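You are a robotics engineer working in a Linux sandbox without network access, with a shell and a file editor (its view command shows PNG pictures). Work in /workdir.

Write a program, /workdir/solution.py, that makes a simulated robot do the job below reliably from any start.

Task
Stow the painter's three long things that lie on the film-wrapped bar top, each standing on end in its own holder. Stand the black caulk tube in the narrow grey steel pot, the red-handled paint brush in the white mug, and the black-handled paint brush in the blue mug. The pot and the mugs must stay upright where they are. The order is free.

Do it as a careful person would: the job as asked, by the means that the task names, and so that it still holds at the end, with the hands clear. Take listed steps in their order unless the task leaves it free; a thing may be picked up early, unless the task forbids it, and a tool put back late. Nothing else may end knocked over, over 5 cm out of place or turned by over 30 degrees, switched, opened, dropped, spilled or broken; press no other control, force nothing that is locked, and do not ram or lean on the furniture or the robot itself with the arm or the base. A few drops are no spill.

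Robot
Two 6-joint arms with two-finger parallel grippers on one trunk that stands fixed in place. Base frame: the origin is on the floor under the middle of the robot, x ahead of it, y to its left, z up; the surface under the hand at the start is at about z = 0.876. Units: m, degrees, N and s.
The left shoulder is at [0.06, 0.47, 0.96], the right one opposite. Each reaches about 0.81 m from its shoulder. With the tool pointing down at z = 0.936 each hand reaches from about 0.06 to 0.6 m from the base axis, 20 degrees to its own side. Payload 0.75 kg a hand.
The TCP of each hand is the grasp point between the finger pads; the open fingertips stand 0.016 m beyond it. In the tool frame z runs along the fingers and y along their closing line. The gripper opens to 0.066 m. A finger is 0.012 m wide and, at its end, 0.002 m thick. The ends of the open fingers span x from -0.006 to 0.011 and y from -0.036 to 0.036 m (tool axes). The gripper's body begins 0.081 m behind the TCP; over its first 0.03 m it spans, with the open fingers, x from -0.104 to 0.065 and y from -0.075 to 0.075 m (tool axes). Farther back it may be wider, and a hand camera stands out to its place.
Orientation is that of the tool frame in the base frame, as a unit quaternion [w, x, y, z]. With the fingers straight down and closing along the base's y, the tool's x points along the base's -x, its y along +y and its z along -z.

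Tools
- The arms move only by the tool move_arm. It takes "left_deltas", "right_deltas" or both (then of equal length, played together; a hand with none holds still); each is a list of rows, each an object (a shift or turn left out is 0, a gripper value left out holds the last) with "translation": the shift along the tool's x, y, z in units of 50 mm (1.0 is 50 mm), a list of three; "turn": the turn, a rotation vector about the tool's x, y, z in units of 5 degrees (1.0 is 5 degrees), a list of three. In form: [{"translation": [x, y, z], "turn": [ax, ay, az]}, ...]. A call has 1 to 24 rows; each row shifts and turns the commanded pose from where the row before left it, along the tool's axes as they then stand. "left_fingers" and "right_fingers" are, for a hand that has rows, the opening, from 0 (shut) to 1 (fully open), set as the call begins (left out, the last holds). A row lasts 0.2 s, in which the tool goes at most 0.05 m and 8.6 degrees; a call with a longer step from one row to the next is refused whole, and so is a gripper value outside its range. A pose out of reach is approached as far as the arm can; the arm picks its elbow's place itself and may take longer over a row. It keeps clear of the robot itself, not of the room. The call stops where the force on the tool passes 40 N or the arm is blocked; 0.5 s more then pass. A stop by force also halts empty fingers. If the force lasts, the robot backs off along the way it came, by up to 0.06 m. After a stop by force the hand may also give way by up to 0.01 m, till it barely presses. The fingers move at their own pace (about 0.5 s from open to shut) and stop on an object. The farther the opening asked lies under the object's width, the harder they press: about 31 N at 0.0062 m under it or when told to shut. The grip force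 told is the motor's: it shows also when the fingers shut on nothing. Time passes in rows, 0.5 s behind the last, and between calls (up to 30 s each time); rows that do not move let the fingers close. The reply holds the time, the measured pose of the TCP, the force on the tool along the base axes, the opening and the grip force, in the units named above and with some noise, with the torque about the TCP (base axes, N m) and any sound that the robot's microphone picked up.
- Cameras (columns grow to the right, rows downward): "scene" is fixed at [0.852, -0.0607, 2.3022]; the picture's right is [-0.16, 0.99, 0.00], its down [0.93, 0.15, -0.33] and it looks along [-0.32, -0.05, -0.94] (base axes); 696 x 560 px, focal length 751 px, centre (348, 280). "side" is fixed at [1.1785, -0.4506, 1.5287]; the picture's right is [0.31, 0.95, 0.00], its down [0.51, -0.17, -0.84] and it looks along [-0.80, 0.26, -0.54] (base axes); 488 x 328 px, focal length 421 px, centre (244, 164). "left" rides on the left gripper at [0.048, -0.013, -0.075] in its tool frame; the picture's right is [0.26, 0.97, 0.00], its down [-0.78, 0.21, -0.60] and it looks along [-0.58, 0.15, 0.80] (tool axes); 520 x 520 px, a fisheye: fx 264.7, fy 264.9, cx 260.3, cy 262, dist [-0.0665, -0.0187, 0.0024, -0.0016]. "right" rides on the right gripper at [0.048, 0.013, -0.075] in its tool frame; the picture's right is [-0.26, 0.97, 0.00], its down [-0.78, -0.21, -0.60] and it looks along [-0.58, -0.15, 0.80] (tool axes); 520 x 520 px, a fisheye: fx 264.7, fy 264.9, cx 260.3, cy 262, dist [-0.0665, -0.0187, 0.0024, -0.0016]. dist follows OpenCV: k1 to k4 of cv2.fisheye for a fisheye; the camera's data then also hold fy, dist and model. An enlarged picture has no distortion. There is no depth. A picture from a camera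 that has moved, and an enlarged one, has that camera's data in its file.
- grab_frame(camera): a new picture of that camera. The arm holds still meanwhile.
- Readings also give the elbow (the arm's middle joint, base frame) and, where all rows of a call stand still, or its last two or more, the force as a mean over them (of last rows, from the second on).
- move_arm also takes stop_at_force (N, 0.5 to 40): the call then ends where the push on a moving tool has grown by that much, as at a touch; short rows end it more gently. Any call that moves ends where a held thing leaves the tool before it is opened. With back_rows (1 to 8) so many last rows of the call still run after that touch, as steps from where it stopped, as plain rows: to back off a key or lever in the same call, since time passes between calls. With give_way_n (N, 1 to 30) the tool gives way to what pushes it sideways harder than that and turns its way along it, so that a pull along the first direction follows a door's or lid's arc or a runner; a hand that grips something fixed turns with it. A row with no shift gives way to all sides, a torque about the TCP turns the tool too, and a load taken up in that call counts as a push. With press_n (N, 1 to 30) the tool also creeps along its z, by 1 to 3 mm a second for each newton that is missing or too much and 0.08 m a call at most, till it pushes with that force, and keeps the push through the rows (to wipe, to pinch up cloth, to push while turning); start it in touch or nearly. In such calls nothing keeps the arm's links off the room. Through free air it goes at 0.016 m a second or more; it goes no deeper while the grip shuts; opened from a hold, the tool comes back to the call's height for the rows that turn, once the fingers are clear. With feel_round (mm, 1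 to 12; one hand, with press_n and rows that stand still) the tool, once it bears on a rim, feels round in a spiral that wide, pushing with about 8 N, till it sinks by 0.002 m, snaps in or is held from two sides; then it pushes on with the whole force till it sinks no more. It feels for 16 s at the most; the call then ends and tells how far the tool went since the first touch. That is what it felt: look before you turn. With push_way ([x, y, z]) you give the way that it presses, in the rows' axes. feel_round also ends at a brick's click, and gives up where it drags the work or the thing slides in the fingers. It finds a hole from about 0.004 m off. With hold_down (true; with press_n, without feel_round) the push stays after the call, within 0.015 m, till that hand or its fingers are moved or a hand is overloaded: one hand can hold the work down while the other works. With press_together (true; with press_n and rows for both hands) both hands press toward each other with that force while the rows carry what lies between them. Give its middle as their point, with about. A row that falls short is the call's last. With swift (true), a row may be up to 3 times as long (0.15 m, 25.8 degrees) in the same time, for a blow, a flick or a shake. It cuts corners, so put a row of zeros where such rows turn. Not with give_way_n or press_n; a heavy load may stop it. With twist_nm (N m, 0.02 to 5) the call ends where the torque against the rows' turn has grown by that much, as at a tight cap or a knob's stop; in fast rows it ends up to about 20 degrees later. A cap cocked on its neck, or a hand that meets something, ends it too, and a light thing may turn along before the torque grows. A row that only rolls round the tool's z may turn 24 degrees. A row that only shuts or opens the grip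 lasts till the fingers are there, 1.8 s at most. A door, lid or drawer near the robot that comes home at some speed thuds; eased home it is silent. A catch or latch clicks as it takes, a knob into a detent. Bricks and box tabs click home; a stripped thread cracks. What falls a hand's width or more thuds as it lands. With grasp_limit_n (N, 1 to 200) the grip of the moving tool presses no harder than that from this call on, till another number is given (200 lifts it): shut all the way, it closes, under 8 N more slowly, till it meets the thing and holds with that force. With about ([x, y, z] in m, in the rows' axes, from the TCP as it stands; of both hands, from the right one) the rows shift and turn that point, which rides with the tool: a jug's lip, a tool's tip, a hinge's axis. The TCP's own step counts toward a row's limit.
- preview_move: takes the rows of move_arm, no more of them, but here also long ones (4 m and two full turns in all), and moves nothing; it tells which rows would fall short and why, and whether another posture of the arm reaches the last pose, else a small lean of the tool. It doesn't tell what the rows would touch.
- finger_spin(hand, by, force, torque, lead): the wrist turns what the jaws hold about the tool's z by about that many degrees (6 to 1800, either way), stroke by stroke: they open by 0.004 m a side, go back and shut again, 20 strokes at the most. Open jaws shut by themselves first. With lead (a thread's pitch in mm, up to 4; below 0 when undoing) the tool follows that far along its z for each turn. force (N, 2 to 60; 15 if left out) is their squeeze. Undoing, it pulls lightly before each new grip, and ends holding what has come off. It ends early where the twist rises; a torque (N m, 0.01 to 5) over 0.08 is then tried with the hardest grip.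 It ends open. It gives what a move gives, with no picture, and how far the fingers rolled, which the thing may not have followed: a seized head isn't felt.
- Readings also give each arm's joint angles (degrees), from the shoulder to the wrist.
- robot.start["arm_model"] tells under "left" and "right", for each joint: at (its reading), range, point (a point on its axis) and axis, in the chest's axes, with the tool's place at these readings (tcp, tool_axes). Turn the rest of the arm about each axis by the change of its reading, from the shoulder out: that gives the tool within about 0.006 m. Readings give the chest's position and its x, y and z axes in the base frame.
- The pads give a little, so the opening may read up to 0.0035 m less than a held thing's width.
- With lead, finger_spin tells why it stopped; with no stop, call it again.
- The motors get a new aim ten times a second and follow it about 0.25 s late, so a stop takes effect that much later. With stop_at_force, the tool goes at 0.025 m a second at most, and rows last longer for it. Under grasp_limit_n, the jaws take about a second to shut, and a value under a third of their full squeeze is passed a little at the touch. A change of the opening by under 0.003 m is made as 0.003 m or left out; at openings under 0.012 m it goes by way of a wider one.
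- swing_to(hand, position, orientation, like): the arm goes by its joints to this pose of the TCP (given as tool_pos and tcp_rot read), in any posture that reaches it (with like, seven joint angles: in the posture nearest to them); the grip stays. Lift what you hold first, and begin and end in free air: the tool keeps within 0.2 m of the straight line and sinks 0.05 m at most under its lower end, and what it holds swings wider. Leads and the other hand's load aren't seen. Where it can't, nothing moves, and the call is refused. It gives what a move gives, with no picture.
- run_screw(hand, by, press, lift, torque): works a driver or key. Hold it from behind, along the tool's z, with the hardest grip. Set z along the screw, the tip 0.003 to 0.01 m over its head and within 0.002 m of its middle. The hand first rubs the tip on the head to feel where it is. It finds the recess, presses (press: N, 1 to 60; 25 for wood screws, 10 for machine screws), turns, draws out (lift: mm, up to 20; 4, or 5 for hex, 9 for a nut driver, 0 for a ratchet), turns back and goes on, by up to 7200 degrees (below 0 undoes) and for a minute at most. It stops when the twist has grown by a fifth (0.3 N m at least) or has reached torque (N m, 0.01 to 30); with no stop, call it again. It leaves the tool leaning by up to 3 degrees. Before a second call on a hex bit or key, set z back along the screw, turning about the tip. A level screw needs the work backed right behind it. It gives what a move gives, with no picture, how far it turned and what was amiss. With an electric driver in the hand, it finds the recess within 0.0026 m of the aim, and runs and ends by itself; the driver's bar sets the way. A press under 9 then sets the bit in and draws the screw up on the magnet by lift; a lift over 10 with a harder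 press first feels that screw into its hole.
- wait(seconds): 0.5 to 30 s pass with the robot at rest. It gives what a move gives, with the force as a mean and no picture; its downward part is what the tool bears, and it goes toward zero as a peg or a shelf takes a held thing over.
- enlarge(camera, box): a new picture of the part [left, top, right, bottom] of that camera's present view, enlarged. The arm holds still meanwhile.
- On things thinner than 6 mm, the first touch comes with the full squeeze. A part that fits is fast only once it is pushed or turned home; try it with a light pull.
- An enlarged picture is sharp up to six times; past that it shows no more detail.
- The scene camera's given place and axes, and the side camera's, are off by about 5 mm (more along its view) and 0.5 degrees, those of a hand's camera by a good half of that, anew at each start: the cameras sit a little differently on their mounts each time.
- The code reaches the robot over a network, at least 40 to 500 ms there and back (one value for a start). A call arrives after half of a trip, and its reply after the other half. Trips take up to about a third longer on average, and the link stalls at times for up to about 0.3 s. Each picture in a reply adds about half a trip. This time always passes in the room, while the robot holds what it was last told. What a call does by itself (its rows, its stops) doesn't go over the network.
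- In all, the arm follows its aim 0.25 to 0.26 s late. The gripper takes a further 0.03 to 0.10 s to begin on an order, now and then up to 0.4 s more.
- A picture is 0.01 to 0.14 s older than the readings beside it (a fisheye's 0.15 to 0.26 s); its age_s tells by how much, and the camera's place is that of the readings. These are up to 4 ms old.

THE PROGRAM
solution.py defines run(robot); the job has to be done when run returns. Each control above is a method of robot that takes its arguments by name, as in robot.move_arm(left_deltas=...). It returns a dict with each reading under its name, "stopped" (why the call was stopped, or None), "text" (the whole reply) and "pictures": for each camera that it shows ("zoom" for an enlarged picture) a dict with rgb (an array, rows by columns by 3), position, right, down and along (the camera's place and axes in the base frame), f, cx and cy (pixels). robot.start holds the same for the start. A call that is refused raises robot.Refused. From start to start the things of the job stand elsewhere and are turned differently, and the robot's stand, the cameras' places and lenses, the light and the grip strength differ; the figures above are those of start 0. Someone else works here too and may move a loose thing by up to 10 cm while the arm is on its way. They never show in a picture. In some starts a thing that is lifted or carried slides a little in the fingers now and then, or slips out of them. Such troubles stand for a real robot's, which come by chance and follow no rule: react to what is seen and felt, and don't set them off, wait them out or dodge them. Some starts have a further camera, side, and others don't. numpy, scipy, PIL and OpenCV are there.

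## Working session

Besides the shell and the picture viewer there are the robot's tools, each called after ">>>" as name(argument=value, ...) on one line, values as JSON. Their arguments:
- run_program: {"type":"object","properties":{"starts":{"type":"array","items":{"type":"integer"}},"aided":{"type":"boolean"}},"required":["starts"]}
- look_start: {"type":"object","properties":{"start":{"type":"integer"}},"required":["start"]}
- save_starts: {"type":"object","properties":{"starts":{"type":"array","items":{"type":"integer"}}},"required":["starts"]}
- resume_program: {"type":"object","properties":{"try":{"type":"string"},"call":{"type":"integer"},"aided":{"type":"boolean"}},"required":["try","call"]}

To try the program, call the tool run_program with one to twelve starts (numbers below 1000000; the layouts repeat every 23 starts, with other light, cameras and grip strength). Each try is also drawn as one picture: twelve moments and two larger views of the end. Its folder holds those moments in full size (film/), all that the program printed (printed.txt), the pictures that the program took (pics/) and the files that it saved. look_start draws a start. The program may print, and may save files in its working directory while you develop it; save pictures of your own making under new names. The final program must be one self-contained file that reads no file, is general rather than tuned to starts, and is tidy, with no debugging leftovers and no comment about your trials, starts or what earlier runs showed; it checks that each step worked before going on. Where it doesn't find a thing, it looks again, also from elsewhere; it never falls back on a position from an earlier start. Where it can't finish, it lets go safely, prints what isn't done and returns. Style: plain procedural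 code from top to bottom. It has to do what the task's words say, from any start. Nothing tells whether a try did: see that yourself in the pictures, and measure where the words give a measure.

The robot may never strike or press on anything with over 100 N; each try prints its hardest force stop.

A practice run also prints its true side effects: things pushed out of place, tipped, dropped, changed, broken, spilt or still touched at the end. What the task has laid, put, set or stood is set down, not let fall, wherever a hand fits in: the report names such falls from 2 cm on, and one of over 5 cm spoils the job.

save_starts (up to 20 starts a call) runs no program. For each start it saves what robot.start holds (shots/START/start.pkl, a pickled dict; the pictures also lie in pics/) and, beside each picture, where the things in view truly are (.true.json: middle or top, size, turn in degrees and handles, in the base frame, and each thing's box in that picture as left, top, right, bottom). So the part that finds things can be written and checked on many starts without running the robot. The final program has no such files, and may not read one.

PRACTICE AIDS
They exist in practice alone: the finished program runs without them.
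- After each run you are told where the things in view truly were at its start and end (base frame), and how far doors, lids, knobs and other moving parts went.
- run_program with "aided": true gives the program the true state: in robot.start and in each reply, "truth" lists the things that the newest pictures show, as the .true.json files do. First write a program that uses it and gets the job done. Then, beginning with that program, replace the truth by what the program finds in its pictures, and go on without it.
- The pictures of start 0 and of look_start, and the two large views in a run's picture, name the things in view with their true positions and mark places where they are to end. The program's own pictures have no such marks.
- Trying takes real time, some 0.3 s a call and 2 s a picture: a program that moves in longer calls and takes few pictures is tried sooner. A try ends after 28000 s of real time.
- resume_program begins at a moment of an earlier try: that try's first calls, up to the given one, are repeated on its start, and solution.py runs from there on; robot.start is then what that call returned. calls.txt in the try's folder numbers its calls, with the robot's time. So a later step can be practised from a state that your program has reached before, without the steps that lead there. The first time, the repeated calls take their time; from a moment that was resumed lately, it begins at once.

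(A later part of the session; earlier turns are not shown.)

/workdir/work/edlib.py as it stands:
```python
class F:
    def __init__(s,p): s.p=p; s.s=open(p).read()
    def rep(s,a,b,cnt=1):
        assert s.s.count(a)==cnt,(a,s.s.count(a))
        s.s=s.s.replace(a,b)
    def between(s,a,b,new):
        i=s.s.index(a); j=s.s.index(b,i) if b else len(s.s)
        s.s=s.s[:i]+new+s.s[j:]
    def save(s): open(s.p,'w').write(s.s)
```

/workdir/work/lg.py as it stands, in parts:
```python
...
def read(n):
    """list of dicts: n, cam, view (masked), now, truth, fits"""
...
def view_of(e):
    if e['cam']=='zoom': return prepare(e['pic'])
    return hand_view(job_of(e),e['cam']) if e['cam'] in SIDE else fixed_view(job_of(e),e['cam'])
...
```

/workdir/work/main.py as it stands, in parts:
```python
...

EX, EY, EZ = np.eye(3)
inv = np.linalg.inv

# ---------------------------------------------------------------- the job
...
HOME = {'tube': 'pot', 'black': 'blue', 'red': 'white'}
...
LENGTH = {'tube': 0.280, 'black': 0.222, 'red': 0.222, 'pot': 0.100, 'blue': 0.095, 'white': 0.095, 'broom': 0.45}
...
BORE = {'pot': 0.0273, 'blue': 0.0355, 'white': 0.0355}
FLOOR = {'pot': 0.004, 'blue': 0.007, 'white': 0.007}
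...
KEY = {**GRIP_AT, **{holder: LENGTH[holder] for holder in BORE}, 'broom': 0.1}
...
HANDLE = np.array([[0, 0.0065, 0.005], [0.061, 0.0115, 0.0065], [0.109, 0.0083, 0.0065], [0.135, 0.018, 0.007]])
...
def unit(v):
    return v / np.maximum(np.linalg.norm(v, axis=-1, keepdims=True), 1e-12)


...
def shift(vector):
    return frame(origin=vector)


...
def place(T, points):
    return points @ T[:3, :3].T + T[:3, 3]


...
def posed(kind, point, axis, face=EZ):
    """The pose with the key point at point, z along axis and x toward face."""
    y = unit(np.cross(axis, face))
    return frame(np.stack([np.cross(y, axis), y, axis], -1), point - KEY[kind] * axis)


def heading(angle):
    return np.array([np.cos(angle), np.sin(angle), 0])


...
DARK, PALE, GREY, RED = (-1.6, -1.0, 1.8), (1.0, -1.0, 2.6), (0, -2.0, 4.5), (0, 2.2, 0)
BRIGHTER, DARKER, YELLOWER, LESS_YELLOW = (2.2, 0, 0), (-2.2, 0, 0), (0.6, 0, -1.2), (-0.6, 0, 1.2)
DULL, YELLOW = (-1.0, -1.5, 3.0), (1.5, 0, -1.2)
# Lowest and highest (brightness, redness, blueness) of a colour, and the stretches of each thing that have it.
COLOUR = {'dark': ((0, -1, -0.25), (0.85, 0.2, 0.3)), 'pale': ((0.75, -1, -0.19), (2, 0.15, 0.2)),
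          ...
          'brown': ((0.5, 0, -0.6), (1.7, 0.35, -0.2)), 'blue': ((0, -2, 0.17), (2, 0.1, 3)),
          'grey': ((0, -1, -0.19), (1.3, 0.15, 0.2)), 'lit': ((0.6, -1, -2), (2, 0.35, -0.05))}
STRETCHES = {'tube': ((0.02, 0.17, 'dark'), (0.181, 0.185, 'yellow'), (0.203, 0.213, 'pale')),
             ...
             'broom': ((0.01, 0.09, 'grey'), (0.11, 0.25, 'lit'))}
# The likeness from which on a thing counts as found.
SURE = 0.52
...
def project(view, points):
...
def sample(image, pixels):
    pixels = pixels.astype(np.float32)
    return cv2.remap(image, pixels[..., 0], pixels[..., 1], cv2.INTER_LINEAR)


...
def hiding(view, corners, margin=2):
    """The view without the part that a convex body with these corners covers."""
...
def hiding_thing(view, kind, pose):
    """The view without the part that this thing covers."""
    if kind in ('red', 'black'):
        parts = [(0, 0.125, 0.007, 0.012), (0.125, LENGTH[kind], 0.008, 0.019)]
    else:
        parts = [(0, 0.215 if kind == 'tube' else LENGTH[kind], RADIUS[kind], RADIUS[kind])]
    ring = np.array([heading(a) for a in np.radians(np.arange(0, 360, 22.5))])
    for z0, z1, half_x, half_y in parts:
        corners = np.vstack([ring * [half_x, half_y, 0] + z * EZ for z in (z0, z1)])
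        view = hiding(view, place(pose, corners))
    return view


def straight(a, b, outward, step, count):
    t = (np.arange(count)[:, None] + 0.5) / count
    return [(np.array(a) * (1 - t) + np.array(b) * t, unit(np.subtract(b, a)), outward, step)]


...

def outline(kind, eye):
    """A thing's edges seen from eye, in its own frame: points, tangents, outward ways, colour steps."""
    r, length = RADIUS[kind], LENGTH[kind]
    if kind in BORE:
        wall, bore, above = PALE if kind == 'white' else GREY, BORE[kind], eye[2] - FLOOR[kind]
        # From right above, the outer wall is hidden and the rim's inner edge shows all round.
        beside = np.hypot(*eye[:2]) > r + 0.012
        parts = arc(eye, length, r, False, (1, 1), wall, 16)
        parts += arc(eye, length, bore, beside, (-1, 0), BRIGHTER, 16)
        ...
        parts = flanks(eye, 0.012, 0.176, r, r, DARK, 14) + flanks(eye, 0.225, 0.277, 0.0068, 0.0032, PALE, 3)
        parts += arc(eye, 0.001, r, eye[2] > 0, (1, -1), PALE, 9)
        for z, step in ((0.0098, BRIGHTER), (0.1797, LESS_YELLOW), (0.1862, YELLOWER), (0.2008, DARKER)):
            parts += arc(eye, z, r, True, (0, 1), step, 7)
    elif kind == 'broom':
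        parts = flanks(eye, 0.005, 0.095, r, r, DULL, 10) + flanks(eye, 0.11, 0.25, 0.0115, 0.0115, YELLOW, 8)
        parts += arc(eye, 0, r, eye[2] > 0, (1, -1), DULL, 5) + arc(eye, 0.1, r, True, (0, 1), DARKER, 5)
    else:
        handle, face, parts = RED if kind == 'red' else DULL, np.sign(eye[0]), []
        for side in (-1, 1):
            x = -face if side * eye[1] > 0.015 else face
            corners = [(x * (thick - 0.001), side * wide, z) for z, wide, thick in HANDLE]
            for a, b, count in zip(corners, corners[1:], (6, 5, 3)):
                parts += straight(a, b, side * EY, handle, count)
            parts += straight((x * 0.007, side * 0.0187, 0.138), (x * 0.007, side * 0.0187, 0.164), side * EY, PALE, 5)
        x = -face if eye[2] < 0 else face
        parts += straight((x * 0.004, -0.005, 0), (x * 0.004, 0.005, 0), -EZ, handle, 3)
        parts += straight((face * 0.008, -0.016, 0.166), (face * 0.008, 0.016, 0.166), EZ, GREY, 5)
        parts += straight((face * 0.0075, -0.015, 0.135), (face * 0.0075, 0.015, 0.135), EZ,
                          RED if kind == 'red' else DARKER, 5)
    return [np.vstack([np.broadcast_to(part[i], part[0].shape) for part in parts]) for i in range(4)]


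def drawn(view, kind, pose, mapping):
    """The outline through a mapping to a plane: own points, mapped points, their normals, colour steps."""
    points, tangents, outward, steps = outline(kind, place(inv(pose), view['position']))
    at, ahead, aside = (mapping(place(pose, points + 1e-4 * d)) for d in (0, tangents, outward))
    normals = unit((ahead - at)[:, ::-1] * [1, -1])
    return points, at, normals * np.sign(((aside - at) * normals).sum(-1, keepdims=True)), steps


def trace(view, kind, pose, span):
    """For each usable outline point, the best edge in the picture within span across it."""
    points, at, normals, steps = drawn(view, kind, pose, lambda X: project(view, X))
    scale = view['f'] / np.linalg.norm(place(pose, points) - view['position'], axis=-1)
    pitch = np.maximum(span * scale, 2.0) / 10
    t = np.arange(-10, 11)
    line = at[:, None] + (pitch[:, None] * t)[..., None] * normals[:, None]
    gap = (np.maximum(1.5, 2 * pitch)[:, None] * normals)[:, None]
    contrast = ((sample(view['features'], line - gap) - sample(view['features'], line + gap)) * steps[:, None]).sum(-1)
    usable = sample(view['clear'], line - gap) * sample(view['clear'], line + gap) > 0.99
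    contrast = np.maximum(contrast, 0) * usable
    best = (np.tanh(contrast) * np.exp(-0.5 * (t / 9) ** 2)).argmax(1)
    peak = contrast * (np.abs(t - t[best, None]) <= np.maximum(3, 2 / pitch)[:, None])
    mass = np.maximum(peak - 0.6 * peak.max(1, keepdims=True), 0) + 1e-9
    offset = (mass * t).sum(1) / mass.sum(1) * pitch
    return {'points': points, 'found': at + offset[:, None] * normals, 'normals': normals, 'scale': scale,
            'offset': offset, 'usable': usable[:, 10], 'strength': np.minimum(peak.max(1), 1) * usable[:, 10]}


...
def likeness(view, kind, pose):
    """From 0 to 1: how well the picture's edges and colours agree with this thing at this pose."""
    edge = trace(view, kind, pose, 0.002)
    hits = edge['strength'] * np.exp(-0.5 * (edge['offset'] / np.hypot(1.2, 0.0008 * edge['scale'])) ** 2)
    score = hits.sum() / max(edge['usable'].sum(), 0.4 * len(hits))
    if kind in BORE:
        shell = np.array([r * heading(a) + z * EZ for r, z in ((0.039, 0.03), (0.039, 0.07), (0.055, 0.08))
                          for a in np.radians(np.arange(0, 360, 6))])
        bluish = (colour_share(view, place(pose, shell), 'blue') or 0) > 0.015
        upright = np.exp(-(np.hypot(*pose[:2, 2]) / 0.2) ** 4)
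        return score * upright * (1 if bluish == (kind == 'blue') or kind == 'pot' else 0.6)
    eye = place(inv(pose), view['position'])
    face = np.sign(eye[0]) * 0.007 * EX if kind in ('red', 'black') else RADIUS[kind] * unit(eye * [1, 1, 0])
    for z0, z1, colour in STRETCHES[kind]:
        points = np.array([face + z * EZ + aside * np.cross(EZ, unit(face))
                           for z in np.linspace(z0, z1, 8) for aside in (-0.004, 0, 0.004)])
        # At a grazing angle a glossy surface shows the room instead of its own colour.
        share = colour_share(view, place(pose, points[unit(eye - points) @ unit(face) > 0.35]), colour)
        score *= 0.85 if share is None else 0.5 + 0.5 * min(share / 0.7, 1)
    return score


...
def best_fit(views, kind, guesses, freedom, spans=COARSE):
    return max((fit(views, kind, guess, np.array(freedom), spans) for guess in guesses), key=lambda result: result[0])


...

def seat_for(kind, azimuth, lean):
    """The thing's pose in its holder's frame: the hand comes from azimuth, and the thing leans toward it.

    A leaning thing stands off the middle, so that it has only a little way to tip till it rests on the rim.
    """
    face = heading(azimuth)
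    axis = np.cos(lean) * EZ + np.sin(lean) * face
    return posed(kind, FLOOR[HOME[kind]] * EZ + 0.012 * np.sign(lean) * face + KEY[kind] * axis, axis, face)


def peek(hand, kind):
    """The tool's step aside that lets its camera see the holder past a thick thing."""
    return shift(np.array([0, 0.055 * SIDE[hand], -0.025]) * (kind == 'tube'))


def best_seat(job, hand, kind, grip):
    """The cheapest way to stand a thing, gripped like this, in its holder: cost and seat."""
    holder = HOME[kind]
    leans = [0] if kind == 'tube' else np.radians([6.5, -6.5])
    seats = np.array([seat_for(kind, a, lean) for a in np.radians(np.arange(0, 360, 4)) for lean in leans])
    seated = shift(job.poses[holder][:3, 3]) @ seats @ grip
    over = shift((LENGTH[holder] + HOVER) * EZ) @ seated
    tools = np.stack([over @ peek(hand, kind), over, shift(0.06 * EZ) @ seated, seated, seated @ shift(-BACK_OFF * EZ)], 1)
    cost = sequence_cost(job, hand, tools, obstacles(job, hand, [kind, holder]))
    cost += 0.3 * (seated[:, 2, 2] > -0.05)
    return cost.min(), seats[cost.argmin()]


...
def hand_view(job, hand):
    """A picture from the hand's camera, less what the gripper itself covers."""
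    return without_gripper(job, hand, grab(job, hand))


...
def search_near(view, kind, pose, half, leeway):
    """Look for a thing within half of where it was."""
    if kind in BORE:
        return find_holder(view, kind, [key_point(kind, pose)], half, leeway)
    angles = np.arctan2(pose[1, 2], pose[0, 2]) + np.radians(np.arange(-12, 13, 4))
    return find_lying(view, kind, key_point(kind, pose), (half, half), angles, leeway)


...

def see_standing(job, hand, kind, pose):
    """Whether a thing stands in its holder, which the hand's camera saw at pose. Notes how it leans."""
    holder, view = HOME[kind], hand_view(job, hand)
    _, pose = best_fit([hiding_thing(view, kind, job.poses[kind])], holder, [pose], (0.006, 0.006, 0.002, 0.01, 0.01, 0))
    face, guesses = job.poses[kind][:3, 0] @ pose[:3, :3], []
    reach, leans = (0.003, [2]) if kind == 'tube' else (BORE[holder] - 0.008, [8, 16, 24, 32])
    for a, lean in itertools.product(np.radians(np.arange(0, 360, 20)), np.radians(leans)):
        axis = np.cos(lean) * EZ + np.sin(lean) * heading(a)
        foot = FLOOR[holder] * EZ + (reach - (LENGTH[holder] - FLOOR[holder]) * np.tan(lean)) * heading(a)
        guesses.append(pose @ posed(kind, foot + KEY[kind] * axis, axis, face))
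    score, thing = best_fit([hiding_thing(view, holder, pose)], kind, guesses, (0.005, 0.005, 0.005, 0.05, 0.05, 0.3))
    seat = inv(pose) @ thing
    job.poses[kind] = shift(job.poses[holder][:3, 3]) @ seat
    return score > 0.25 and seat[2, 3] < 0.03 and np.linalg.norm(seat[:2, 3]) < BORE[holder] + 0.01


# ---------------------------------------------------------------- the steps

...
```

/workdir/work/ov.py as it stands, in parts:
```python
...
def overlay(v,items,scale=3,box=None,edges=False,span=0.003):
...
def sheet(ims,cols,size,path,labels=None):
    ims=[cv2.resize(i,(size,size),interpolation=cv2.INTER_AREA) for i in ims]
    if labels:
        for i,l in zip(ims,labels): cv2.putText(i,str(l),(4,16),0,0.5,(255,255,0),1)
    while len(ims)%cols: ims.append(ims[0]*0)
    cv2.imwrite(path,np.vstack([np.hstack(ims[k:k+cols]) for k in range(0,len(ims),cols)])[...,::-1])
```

View /workdir/work/a.png

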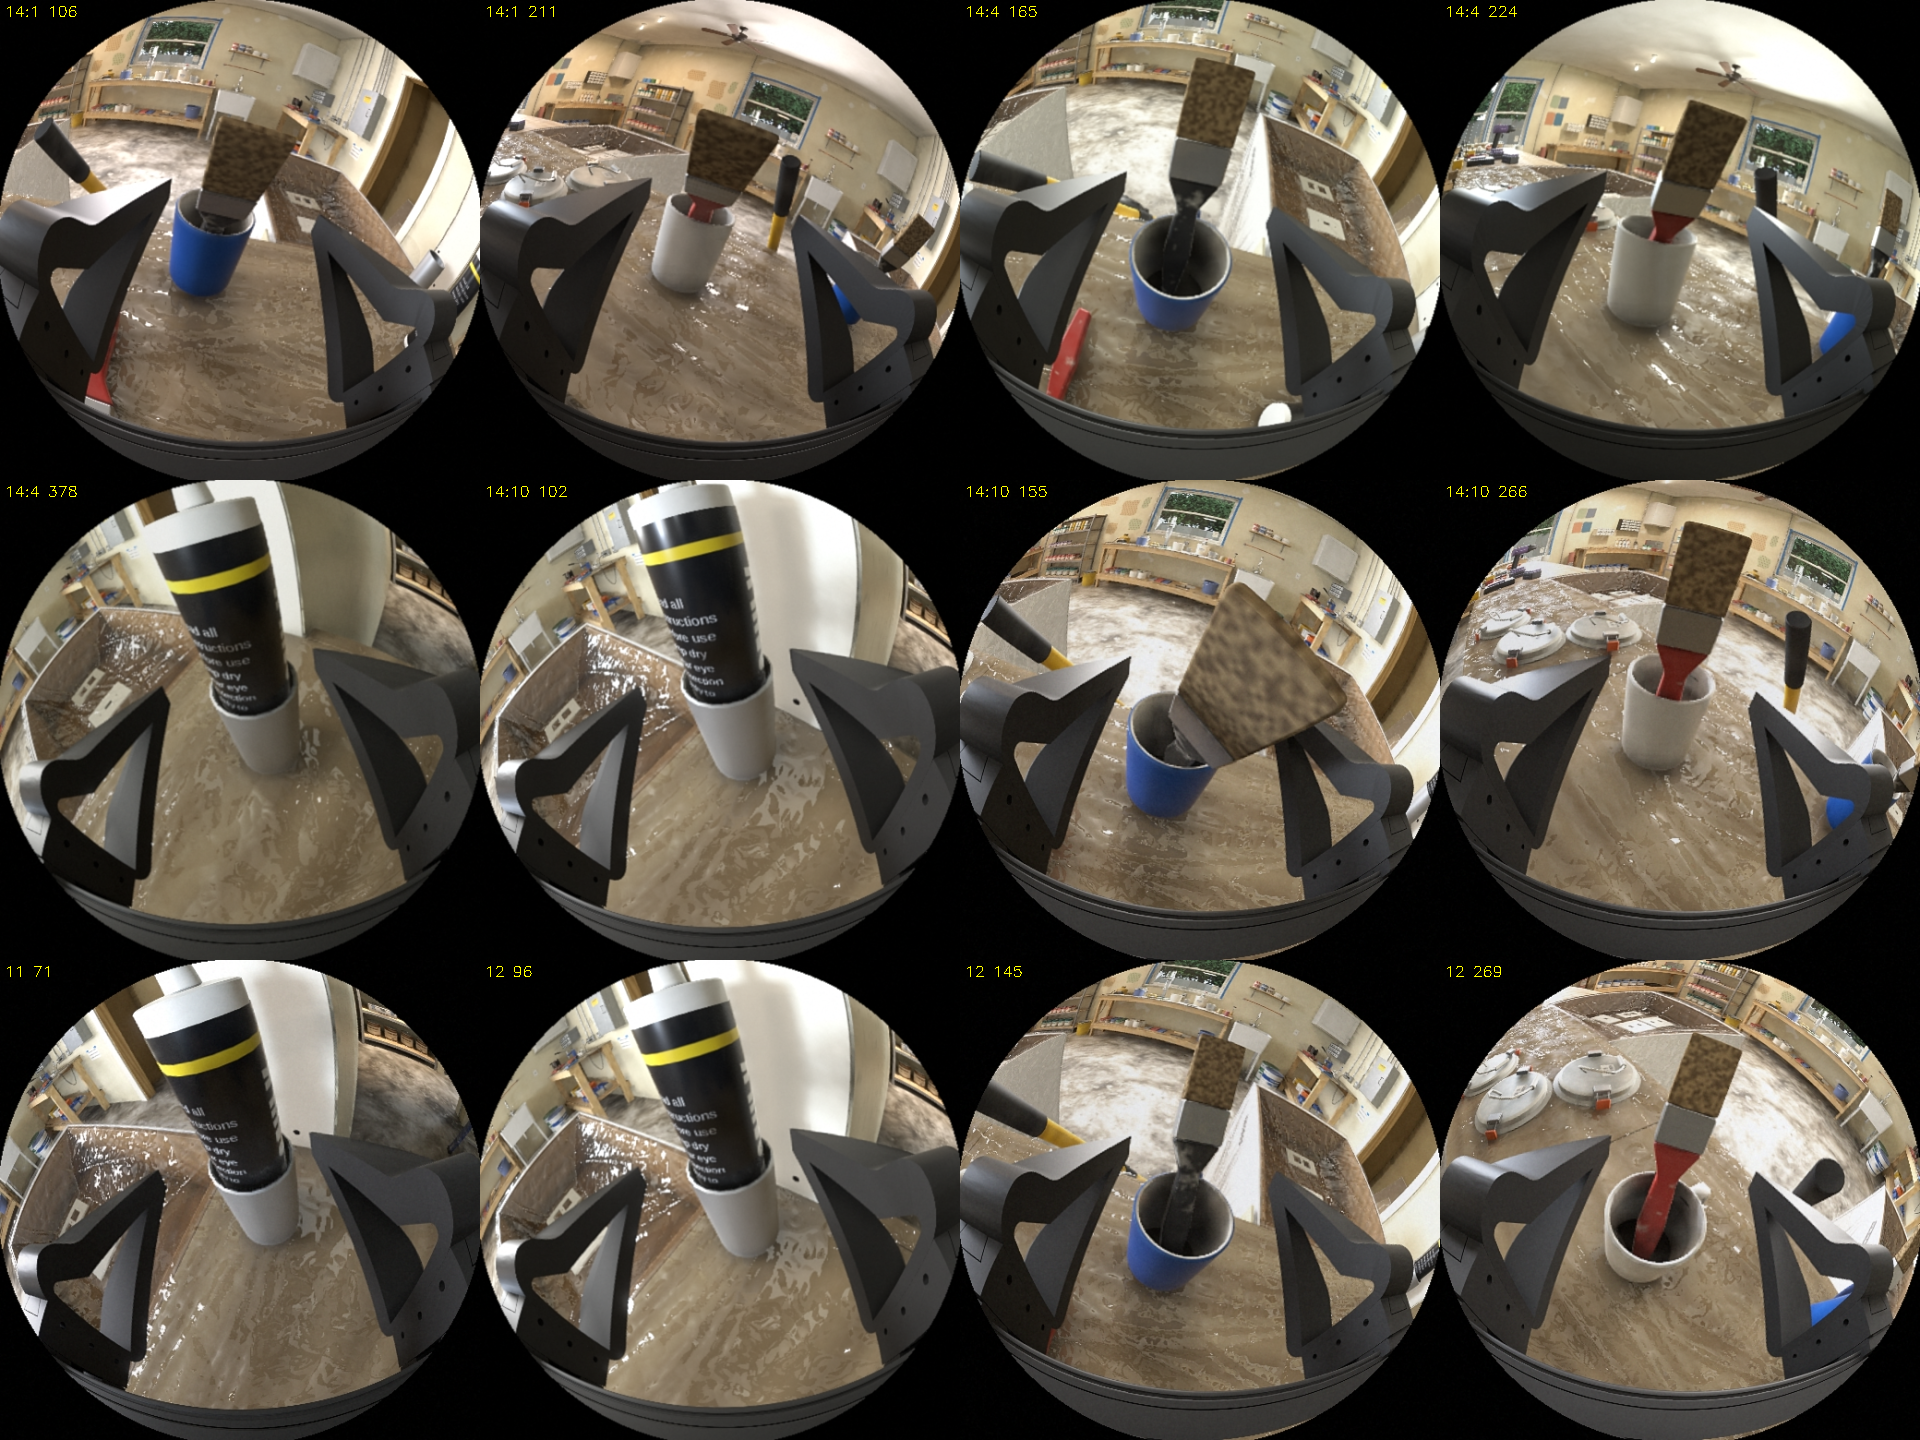

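```bash
cd /workdir/work; cat > e4.py <<'EOF'
from edlib import F
f=F('main.py')
f.rep("DULL, YELLOW = (-1.0, -1.5, 3.0), (1.5, 0, -1.2)\n","DULL, YELLOW, ANY = (-1.0, -1.5, 3.0), (1.5, 0, -1.2), (0, 0, 0)\n")
f.rep("def outline(kind, eye):","def outline(kind, eye, upright):")
f.between("        handle, face, parts = RED if kind","    return [np.vstack([np.broadcast_to",'''        # An upright brush is seen against the room, and its steel shows no colour of its own.
        handle, face, parts = RED if kind == 'red' else DULL, np.sign(eye[0]), []
        for side in (-1, 1):
            x = -face if side * eye[1] > 0.015 else face
            corners = [(x * (thick - 0.001), side * wide, z) for z, wide, thick in HANDLE]
            for a, b, count in zip(corners, corners[1:], (6, 5, 3)):
                parts += straight(a, b, side * EY, handle, count)
            parts += straight((x * 0.007, side * 0.0187, 0.138), (x * 0.007, side * 0.0187, 0.164), side * EY,
                              ANY if upright else PALE, 5)
            if upright:
                parts += straight((x * 0.006, side * 0.018, 0.168), (x * 0.005, side * 0.019, 0.22), side * EY, ANY, 7)
        x = -face if eye[2] < 0 else face
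        parts += straight((x * 0.004, -0.005, 0), (x * 0.004, 0.005, 0), -EZ, handle, 3)
        parts += straight((face * 0.008, -0.016, 0.166), (face * 0.008, 0.016, 0.166), EZ, GREY, 5)
        parts += straight((face * 0.0075, -0.015, 0.135), (face * 0.0075, 0.015, 0.135), EZ,
                          RED if kind == 'red' else DARKER, 5)
        if upright:
            x = -face if eye[2] > length else face
            parts += straight((x * 0.005, -0.017, length), (x * 0.005, 0.017, length), EZ, ANY, 7)
''')
f.rep("outline(kind, place(inv(pose), view['position']))","outline(kind, place(inv(pose), view['position']), pose[2, 2] > 0.5)")
f.rep("""    contrast = ((sample(view['features'], line - gap) - sample(view['features'], line + gap)) * steps[:, None]).sum(-1)
""","""    change = sample(view['features'], line - gap) - sample(view['features'], line + gap)
    contrast = np.where(steps.any(-1)[:, None], (change * steps[:, None]).sum(-1), np.abs(change) @ (1.5, 1.5, 2))
""")
f.between("def see_standing(job","# ---------------------------------------------------------------- the steps",'''def find_standing(view, kind, pose, face):
    """A thing that leans on the rim of its holder, which stands at pose. face: where its x pointed when let go."""
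    holder, guesses = HOME[kind], []
    reach, leans = (0.003, [2]) if kind == 'tube' else (BORE[holder] - 0.008, np.arange(6, 56, 7))
    for a, lean in itertools.product(np.radians(np.arange(0, 360, 20)), np.radians(leans)):
        axis = np.cos(lean) * EZ + np.sin(lean) * heading(a)
        inside = min((LENGTH[holder] - FLOOR[holder]) / np.cos(lean), 2 * reach / np.sin(lean))
        key = LENGTH[holder] * EZ + reach * heading(a) + (KEY[kind] - inside) * axis
        guesses += [pose @ posed(kind, key, axis, toward) for toward in (face, heading(a))]
    return best_fit([hiding_thing(view, holder, pose)], kind, guesses, (0.005, 0.005, 0.004, 0.05, 0.05, 0.3))


def see_standing(job, hand, kind, pose):
    """Whether a thing stands in its holder, which the hand's camera saw at pose. Notes how it leans."""
    holder, view = HOME[kind], hand_view(job, hand)
    _, pose = best_fit([hiding_thing(view, kind, job.poses[kind])], holder, [pose], (0.006, 0.006, 0.002, 0.01, 0.01, 0))
    score, thing = find_standing(view, kind, pose, job.poses[kind][:3, 0] @ pose[:3, :3])
    seat = inv(pose) @ thing
    job.poses[kind] = shift(job.poses[holder][:3, 3]) @ seat
    return score > 0.25 and seat[2, 3] < 0.03 and np.linalg.norm(seat[:2, 3]) < BORE[holder] + 0.01


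''')
f.save()
EOF
python3 e4.py; cat > h8.py <<'EOF'
from lg import *
import main,time
ims=[];lab=[]
for r,n,kind in (('14:1',106,'black'),('14:1',211,'red'),('14:4',165,'black'),('14:4',224,'red'),('14:10',155,'black'),('14:10',266,'red'),('12',145,'black'),('12',269,'red')):
    e={e['n']:e for e in read(r)}[n]; v=view_of(e); H=HOME[kind]
    old=[f for f in e['fits'] if f[1]==H][0][3]; oldt=[f for f in e['fits'] if f[1]==kind][0][3]
    s,p=search_near(v,H,old,0.02,0.012)
    t=time.time(); sc,th=find_standing(v,kind,p,unit((v['position']-p[:3,3])*[1,1,0])); seat=inv(p)@th
    print(r,n,'mug %.2f thing %.2f'%(s,sc),np.round(seat[:3,3]*1000),'lean %.0f'%np.degrees(np.arccos(seat[2,2])),[t['tilt']-90 for t in e['truth'] if t['name']==('sash brush' if kind=='red' else 'paint brush')],'%.1fs'%(time.time()-t))
    eye=place(inv(th),v['position']); face=np.sign(eye[0])*0.007*EX
    for z0,z1 in((0.11,0.13),(0.14,0.16),(0.175,0.215)):
        pts=np.array([face+z*EZ+a*EY for z in np.linspace(z0,z1,8) for a in (-0.004,0,0.004)])
        val=sample(v['features'],project(v,place(th,pts))[None])[0]; print('      ',np.round(np.percentile(val,10,0),2),np.round(np.percentile(val,90,0),2))
    ims.append(overlay(v,[(H,p),(kind,th,(255,0,255))],3,'auto')); lab.append(f"{r} {n} {sc:.2f}")
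sheet(ims,4,480,'a.png',lab)
EOF
OMP_NUM_THREADS=1 python3 h8.py
```

```text
14:1 106 mug 0.70 thing 0.37 [ 4. 10.  2.] lean 16 [32] 3.6s
       [ 0.79  0.02 -0.12] [1.8  0.07 0.01]
       [ 1.79  0.06 -0.11] [ 1.8   0.08 -0.07]
       [ 0.58  0.08 -0.36] [ 1.64  0.22 -0.12]
14:1 211 mug 0.35 thing 0.26 [18. -3.  7.] lean 30 [52] 3.5s
       [ 0.64  0.03 -0.14] [ 1.79  0.1  -0.04]
       [ 1.31  0.06 -0.13] [ 1.4   0.07 -0.12]
       [ 0.76  0.13 -0.37] [ 1.42  0.23 -0.18]
14:4 165 mug 0.70 thing 0.47 [1. 2. 6.] lean 16 [10] 3.6s
       [ 0.29  0.01 -0.11] [ 0.7   0.02 -0.05]
       [ 0.72  0.01 -0.1 ] [ 0.75  0.03 -0.07]
       [ 0.49  0.18 -0.41] [ 0.65  0.21 -0.38]
14:4 224 mug 0.39 thing 0.34 [29. 11. 57.] lean 55 [30] 3.6s
       [ 0.31  0.02 -0.53] [ 0.97  0.78 -0.08]
       [ 0.29  0.12 -0.55] [ 1.02  0.79 -0.25]
       [ 0.37  0.07 -0.38] [ 1.29  0.19 -0.18]
14:10 155 mug 0.57 thing 0.43 [15.  7. 11.] lean 25 [22] 3.6s
       [ 0.49  0.03 -0.07] [ 0.82  0.06 -0.06]
       [ 0.65  0.05 -0.1 ] [ 0.88  0.08 -0.06]
       [ 0.5   0.14 -0.31] [ 1.    0.18 -0.25]
14:10 266 mug 0.54 thing 0.35 [-18.  27.  -2.] lean 0 [10] 3.7s
       [ 1.03  0.08 -0.27] [ 1.44  0.15 -0.14]
       [ 1.37  0.04 -0.13] [ 1.7   0.06 -0.08]
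       [ 0.84  0.11 -0.35] [ 1.43  0.21 -0.22]
12 145 mug 0.67 thing 0.79 [ -9. -10.  -1.] lean 28 [-29] 3.6s
       [ 0.32  0.04 -0.12] [ 0.42  0.07 -0.1 ]
       [ 0.79  0.03 -0.13] [ 0.81  0.05 -0.11]
       [ 0.53  0.19 -0.39] [ 0.7   0.22 -0.36]
12 269 mug 0.62 thing 0.79 [-19. -14.   6.] lean 32 [-31] 3.7s
       [ 0.52  0.86 -0.56] [ 0.54  0.93 -0.53]
       [ 0.74  0.04 -0.12] [ 0.76  0.05 -0.1 ]
       [ 0.59  0.19 -0.41] [ 0.72  0.22 -0.38]
```

View /workdir/work/a.png

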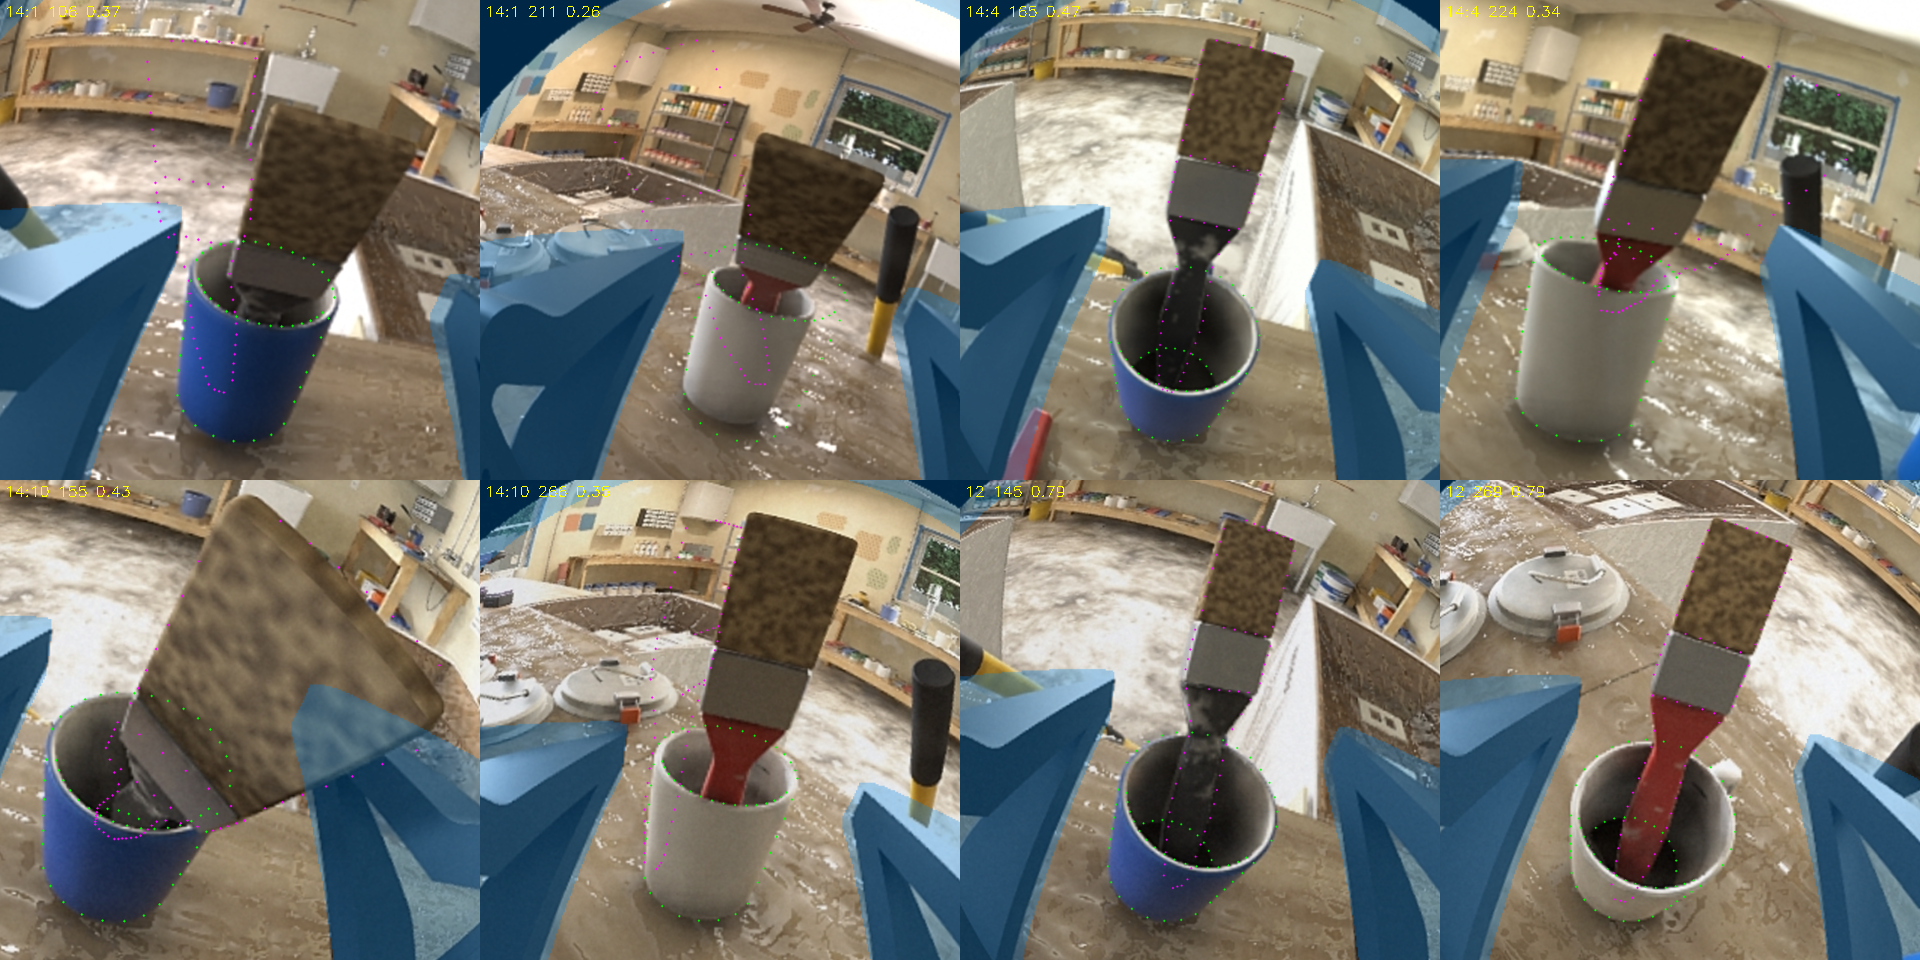

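```bash
cd /workdir/work; cat > e5.py <<'EOF'
from edlib import F
f=F('main.py')
f.rep("""'lit': ((0.6, -1, -2), (2, 0.35, -0.05))}""","""'lit': ((0.6, -1, -2), (2, 0.35, -0.05)),
          'steel': ((0.25, -1, -0.22), (1.05, 0.15, 0.2)), 'tan': ((0.15, 0.08, -0.6), (1.05, 0.35, -0.22))}""")
f.rep("""# The likeness from which on""","""# What becomes of a brush's colours once it is upright and turned from the light.
SHADED = {'pale': 'steel', 'brown': 'tan'}
# The likeness from which on""")
f.rep("""        # At a grazing angle a glossy""","""        colour = SHADED.get(colour, colour) if kind != 'tube' and pose[2, 2] > 0.5 else colour
        # At a grazing angle a glossy""")
f.rep("""    return best_fit([hiding_thing(view, holder, pose)], kind, guesses, (0.005, 0.005, 0.004, 0.05, 0.05, 0.3))
""","""    mouth = place(pose, BORE[holder] * CIRCLE + LENGTH[holder] * EZ)
    clear = hiding_thing(view, holder, pose)['clear'] + view['clear'] - hiding(view, mouth, 0)['clear']
    return best_fit([dict(view, clear=clear)], kind, guesses, (0.005, 0.005, 0.004, 0.05, 0.05, 0.3))
""")
f.rep("""    ring = np.array([heading(a) for a in np.radians(np.arange(0, 360, 22.5))])
    for z0, z1, half_x, half_y in parts:
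        corners = np.vstack([ring * [half_x""","""    for z0, z1, half_x, half_y in parts:
        corners = np.vstack([CIRCLE * [half_x""")
f.rep("""EX, EY, EZ = np.eye(3)
""","""EX, EY, EZ = np.eye(3)
CIRCLE = np.array([[np.cos(a), np.sin(a), 0] for a in np.radians(np.arange(0, 360, 22.5))])
""")
f.save()
EOF
python3 e5.py; sed -i 's/s,p=search_near(v,H,old,0.02,0.012)/s,p=search_near(v,H,posed(H,key_point(H,old),EZ,EX),0.03,0.012)/' h8.py; OMP_NUM_THREADS=1 python3 h8.py
```

```text
14:1 106 mug 0.70 thing 0.57 [20.  1. 12.] lean 29 [32] 3.6s
       [ 0.26  0.06 -0.11] [ 0.4   0.09 -0.07]
       [ 0.55  0.1  -0.15] [ 0.57  0.12 -0.12]
       [ 0.39  0.2  -0.37] [ 0.52  0.22 -0.34]
14:1 211 mug 0.35 thing 0.44 [23. 18.  4.] lean 29 [52] 3.5s
       [ 0.43  0.48 -0.37] [ 0.47  0.54 -0.32]
       [ 0.35  0.09 -0.41] [ 0.66  0.25 -0.17]
       [ 0.34  0.04 -0.4 ] [ 1.1   0.24 -0.12]
14:4 165 mug 0.70 thing 0.71 [5. 5. 5.] lean 14 [10] 3.5s
       [ 0.29  0.01 -0.11] [ 0.7   0.02 -0.06]
       [ 0.72  0.02 -0.1 ] [ 0.74  0.03 -0.07]
       [ 0.49  0.18 -0.41] [ 0.66  0.2  -0.38]
14:4 224 mug 0.39 thing 0.40 [37. 20. 70.] lean 59 [30] 3.3s
       [ 0.27  0.66 -0.55] [ 0.3   0.79 -0.5 ]
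       [ 0.54  0.12 -0.29] [ 0.55  0.13 -0.29]
       [ 0.32  0.04 -0.4 ] [ 1.29  0.21 -0.12]
14:10 155 mug 0.57 thing 0.43 [-21.  -1.   3.] lean 12 [22] 3.7s
       [ 0.4  -0.22 -0.08] [0.8  0.05 0.5 ]
       [ 0.46  0.05 -0.26] [ 0.83  0.14 -0.06]
       [ 0.73  0.13 -0.28] [ 0.98  0.17 -0.24]
14:10 266 mug 0.54 thing 0.49 [-5. -5.  5.] lean 8 [10] 3.7s
       [ 0.38  0.86 -0.59] [ 0.42  0.94 -0.56]
       [ 0.55  0.12 -0.25] [ 0.56  0.13 -0.22]
       [ 0.41  0.21 -0.43] [ 0.5   0.25 -0.39]
12 145 mug 0.67 thing 0.62 [-9. -9. -0.] lean 28 [-29] 3.6s
       [ 0.32  0.03 -0.12] [ 0.43  0.07 -0.1 ]
       [ 0.79  0.03 -0.13] [ 0.82  0.05 -0.11]
       [ 0.53  0.19 -0.39] [ 0.7   0.22 -0.36]
12 269 mug 0.62 thing 0.86 [-16. -14.   4.] lean 31 [-31] 3.6s
       [ 0.52  0.86 -0.56] [ 0.54  0.93 -0.53]
       [ 0.74  0.04 -0.12] [ 0.76  0.05 -0.1 ]
       [ 0.58  0.19 -0.41] [ 0.73  0.22 -0.38]
```

View /workdir/work/a.png

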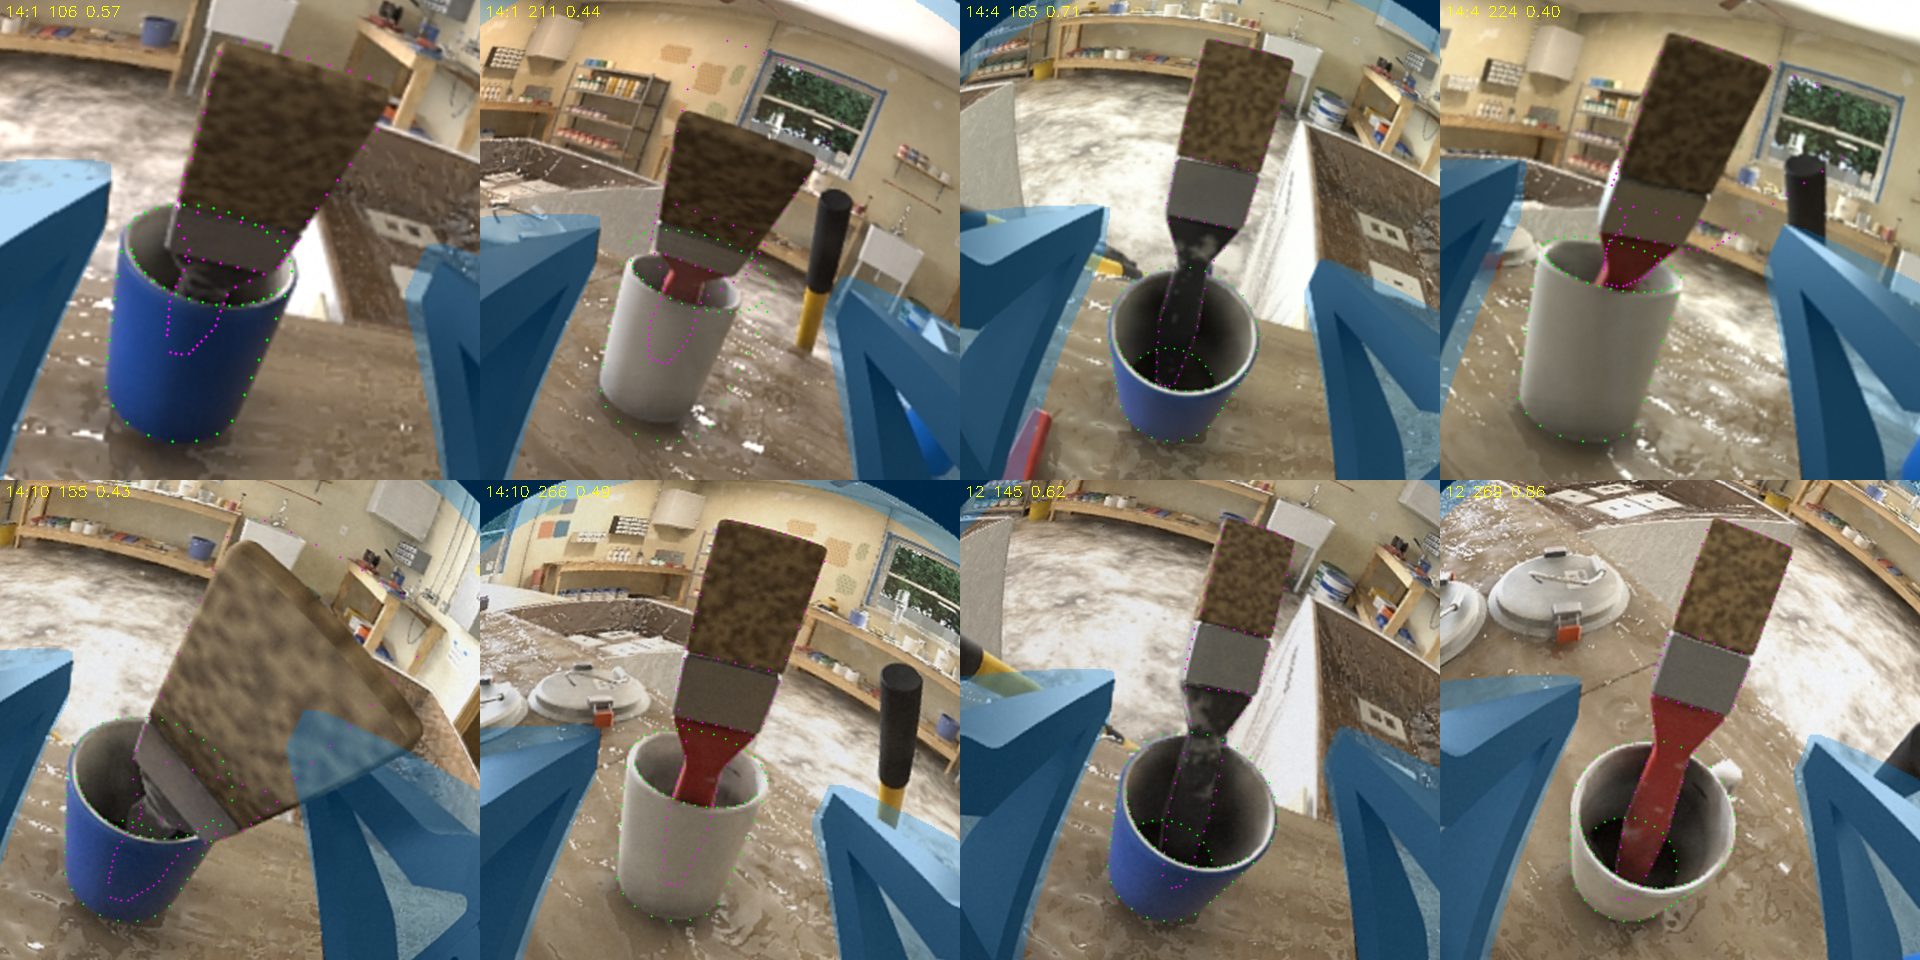

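```bash
cd /workdir/work; cat t9.py; cat > e6.py <<'EOF'
from edlib import F
f=F('main.py')
f.rep("'steel': ((0.25, -1, -0.22), (1.05, 0.15, 0.2))","'steel': ((0.25, -1, -0.32), (1.05, 0.15, 0.2))")
f.between("def seat_for(kind","def peek(",'''def seat_for(kind, azimuth):
    """The thing's pose in its holder's frame when the hand comes from azimuth.

    A brush stands off the middle and leans away from the hand, so that it all but rests on the rim.
    """
    face, (lean, aside) = heading(azimuth), (0, 0) if kind == 'tube' else (np.radians(9), 0.011)
    axis = np.cos(lean) * EZ - np.sin(lean) * face
    return posed(kind, FLOOR[HOME[kind]] * EZ - aside * face + KEY[kind] * axis, axis, face)


''')
f.rep("""    leans = [0] if kind == 'tube' else np.radians([6.5, -6.5])
    seats = np.array([seat_for(kind, a, lean) for a in np.radians(np.arange(0, 360, 4)) for lean in leans])
""","""    seats = np.array([seat_for(kind, a) for a in np.radians(np.arange(0, 360, 4))])
""")
f.save()
EOF
python3 e6.py
```

```text
from common import load, truth
from main import *
from t7 import truepose
import sys,time
def fake(hand,q,now):
    T,_=forward(hand,q); x,y,z,w=Rotation.from_matrix(T[:3,:3]).as_quat()
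    now[hand+'_tcp_rot']=[w,x,y,z]; now[hand+'_tool_pos']=T[:3,3]; now[hand+'_joint angles']=np.insert(np.degrees(q),2,0)
def parkpose(hand):
    s=SIDE[hand]; return frame(spin(EZ,s*np.radians(60))@np.diag([-1.,1,-1]),[0.14,-0.2*s,1.1])
def world(i):
    th=truth(i)
    for j in (i+23,i-23):
        if 0<=j<40: th={**truth(j),**th}
    P={k:truepose(th,k) for k in th}
    o=np.array(th['tube']['centre'])-[0.49,-0.241,0]; o[2]=0
    a=np.array([0.574,0.25,1.057])+o; ax=unit(np.array([1.21,0.115,0.31])-[0.574,0.25,1.057])
    P['broom']=posed('broom',a+KEY['broom']*ax,ax)
    if 'white' not in P: P['white']=shift(o+[0.49,0.307,TOP])
    return P,o
if __name__=='__main__':
  for i in range(int(sys.argv[1]),int(sys.argv[2])):
    P,o=world(i); job=SimpleNamespace(now={},poses=P,held=None)
    for h in SIDE: fake(h,inverse(h,parkpose(h)),job.now)
    wall=[(np.array([x,-0.53,0.8])+o,np.array([x,-0.53,2])+o,0.03) for x in (0.6,0.64,0.68)]
    for k in HOME:
        if HOME[k] not in P: print(i,k,'no holder'); continue
        t=time.time()
        c,h,g=best_grip(job,k,P[k])
        if not np.isfinite(c): print(i,k,'INFEASIBLE'); continue
        c2,seat=best_seat(job,h,k,g)
        tilt=np.degrees(np.arcsin(-g[2,2])); az=np.degrees(np.arctan2(seat[1,0],seat[0,0])); lean=np.degrees(np.arcsin(-seat[2,0]))
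        s=f'{i:2d} {k:5s} {h:5s} c {c:4.1f} (seat {c2:.1f}) tilt {tilt:3.0f} az {az:4.0f} lean {lean:3.0f}'
        try:
            r1=route(job,h,raised(h,P[k]@g,LOOK)); 
            fake(h,inverse(h,raised(h,P[k]@g,0.04)),job.now)
            seated=P[HOME[k]]@seat@g; hov=shift((LENGTH[HOME[k]]+HOVER)*EZ)@seated
            load_=load_balls(k,g)
            r2=route(job,h,hov,load_,[k]); q=inverse(h,r2)
            _,gap,room=hazard(job,h,q,obstacles(job,h,[k]),load_)
            B=np.vstack([HAND,load_])
            wg=min(clearance(carried(r2,B),B[:,3],wall).min(),clearance(carried(seated,HAND),HAND[:,3],wall),clearance(carried(r1,HAND),HAND[:,3],wall).min())
            s+=f' | gap {gap[0]*1000:.0f} {gap[40:-40].min()*1000:.0f} {gap[-1]*1000:.0f} wall {wg*1000:.0f} room {np.degrees(room.min()):.0f} x {r2[:,0,3].min():.2f} z {r2[:,2,3].max():.2f} q {np.degrees(q[0]).round().astype(int)} {np.degrees(q[-1]).round().astype(int)}'
            P[k]=P[HOME[k]]@seat
            fake(h,inverse(h,seated@shift(-BACK_OFF*EZ)),job.now)
            r3=route(job,h,parkpose(h))
        except Setback as e: s+=' !! '+str(e)
        fake(h,inverse(h,parkpose(h)),job.now)
        print(s,round(time.time()-t,1),flush=True)
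```

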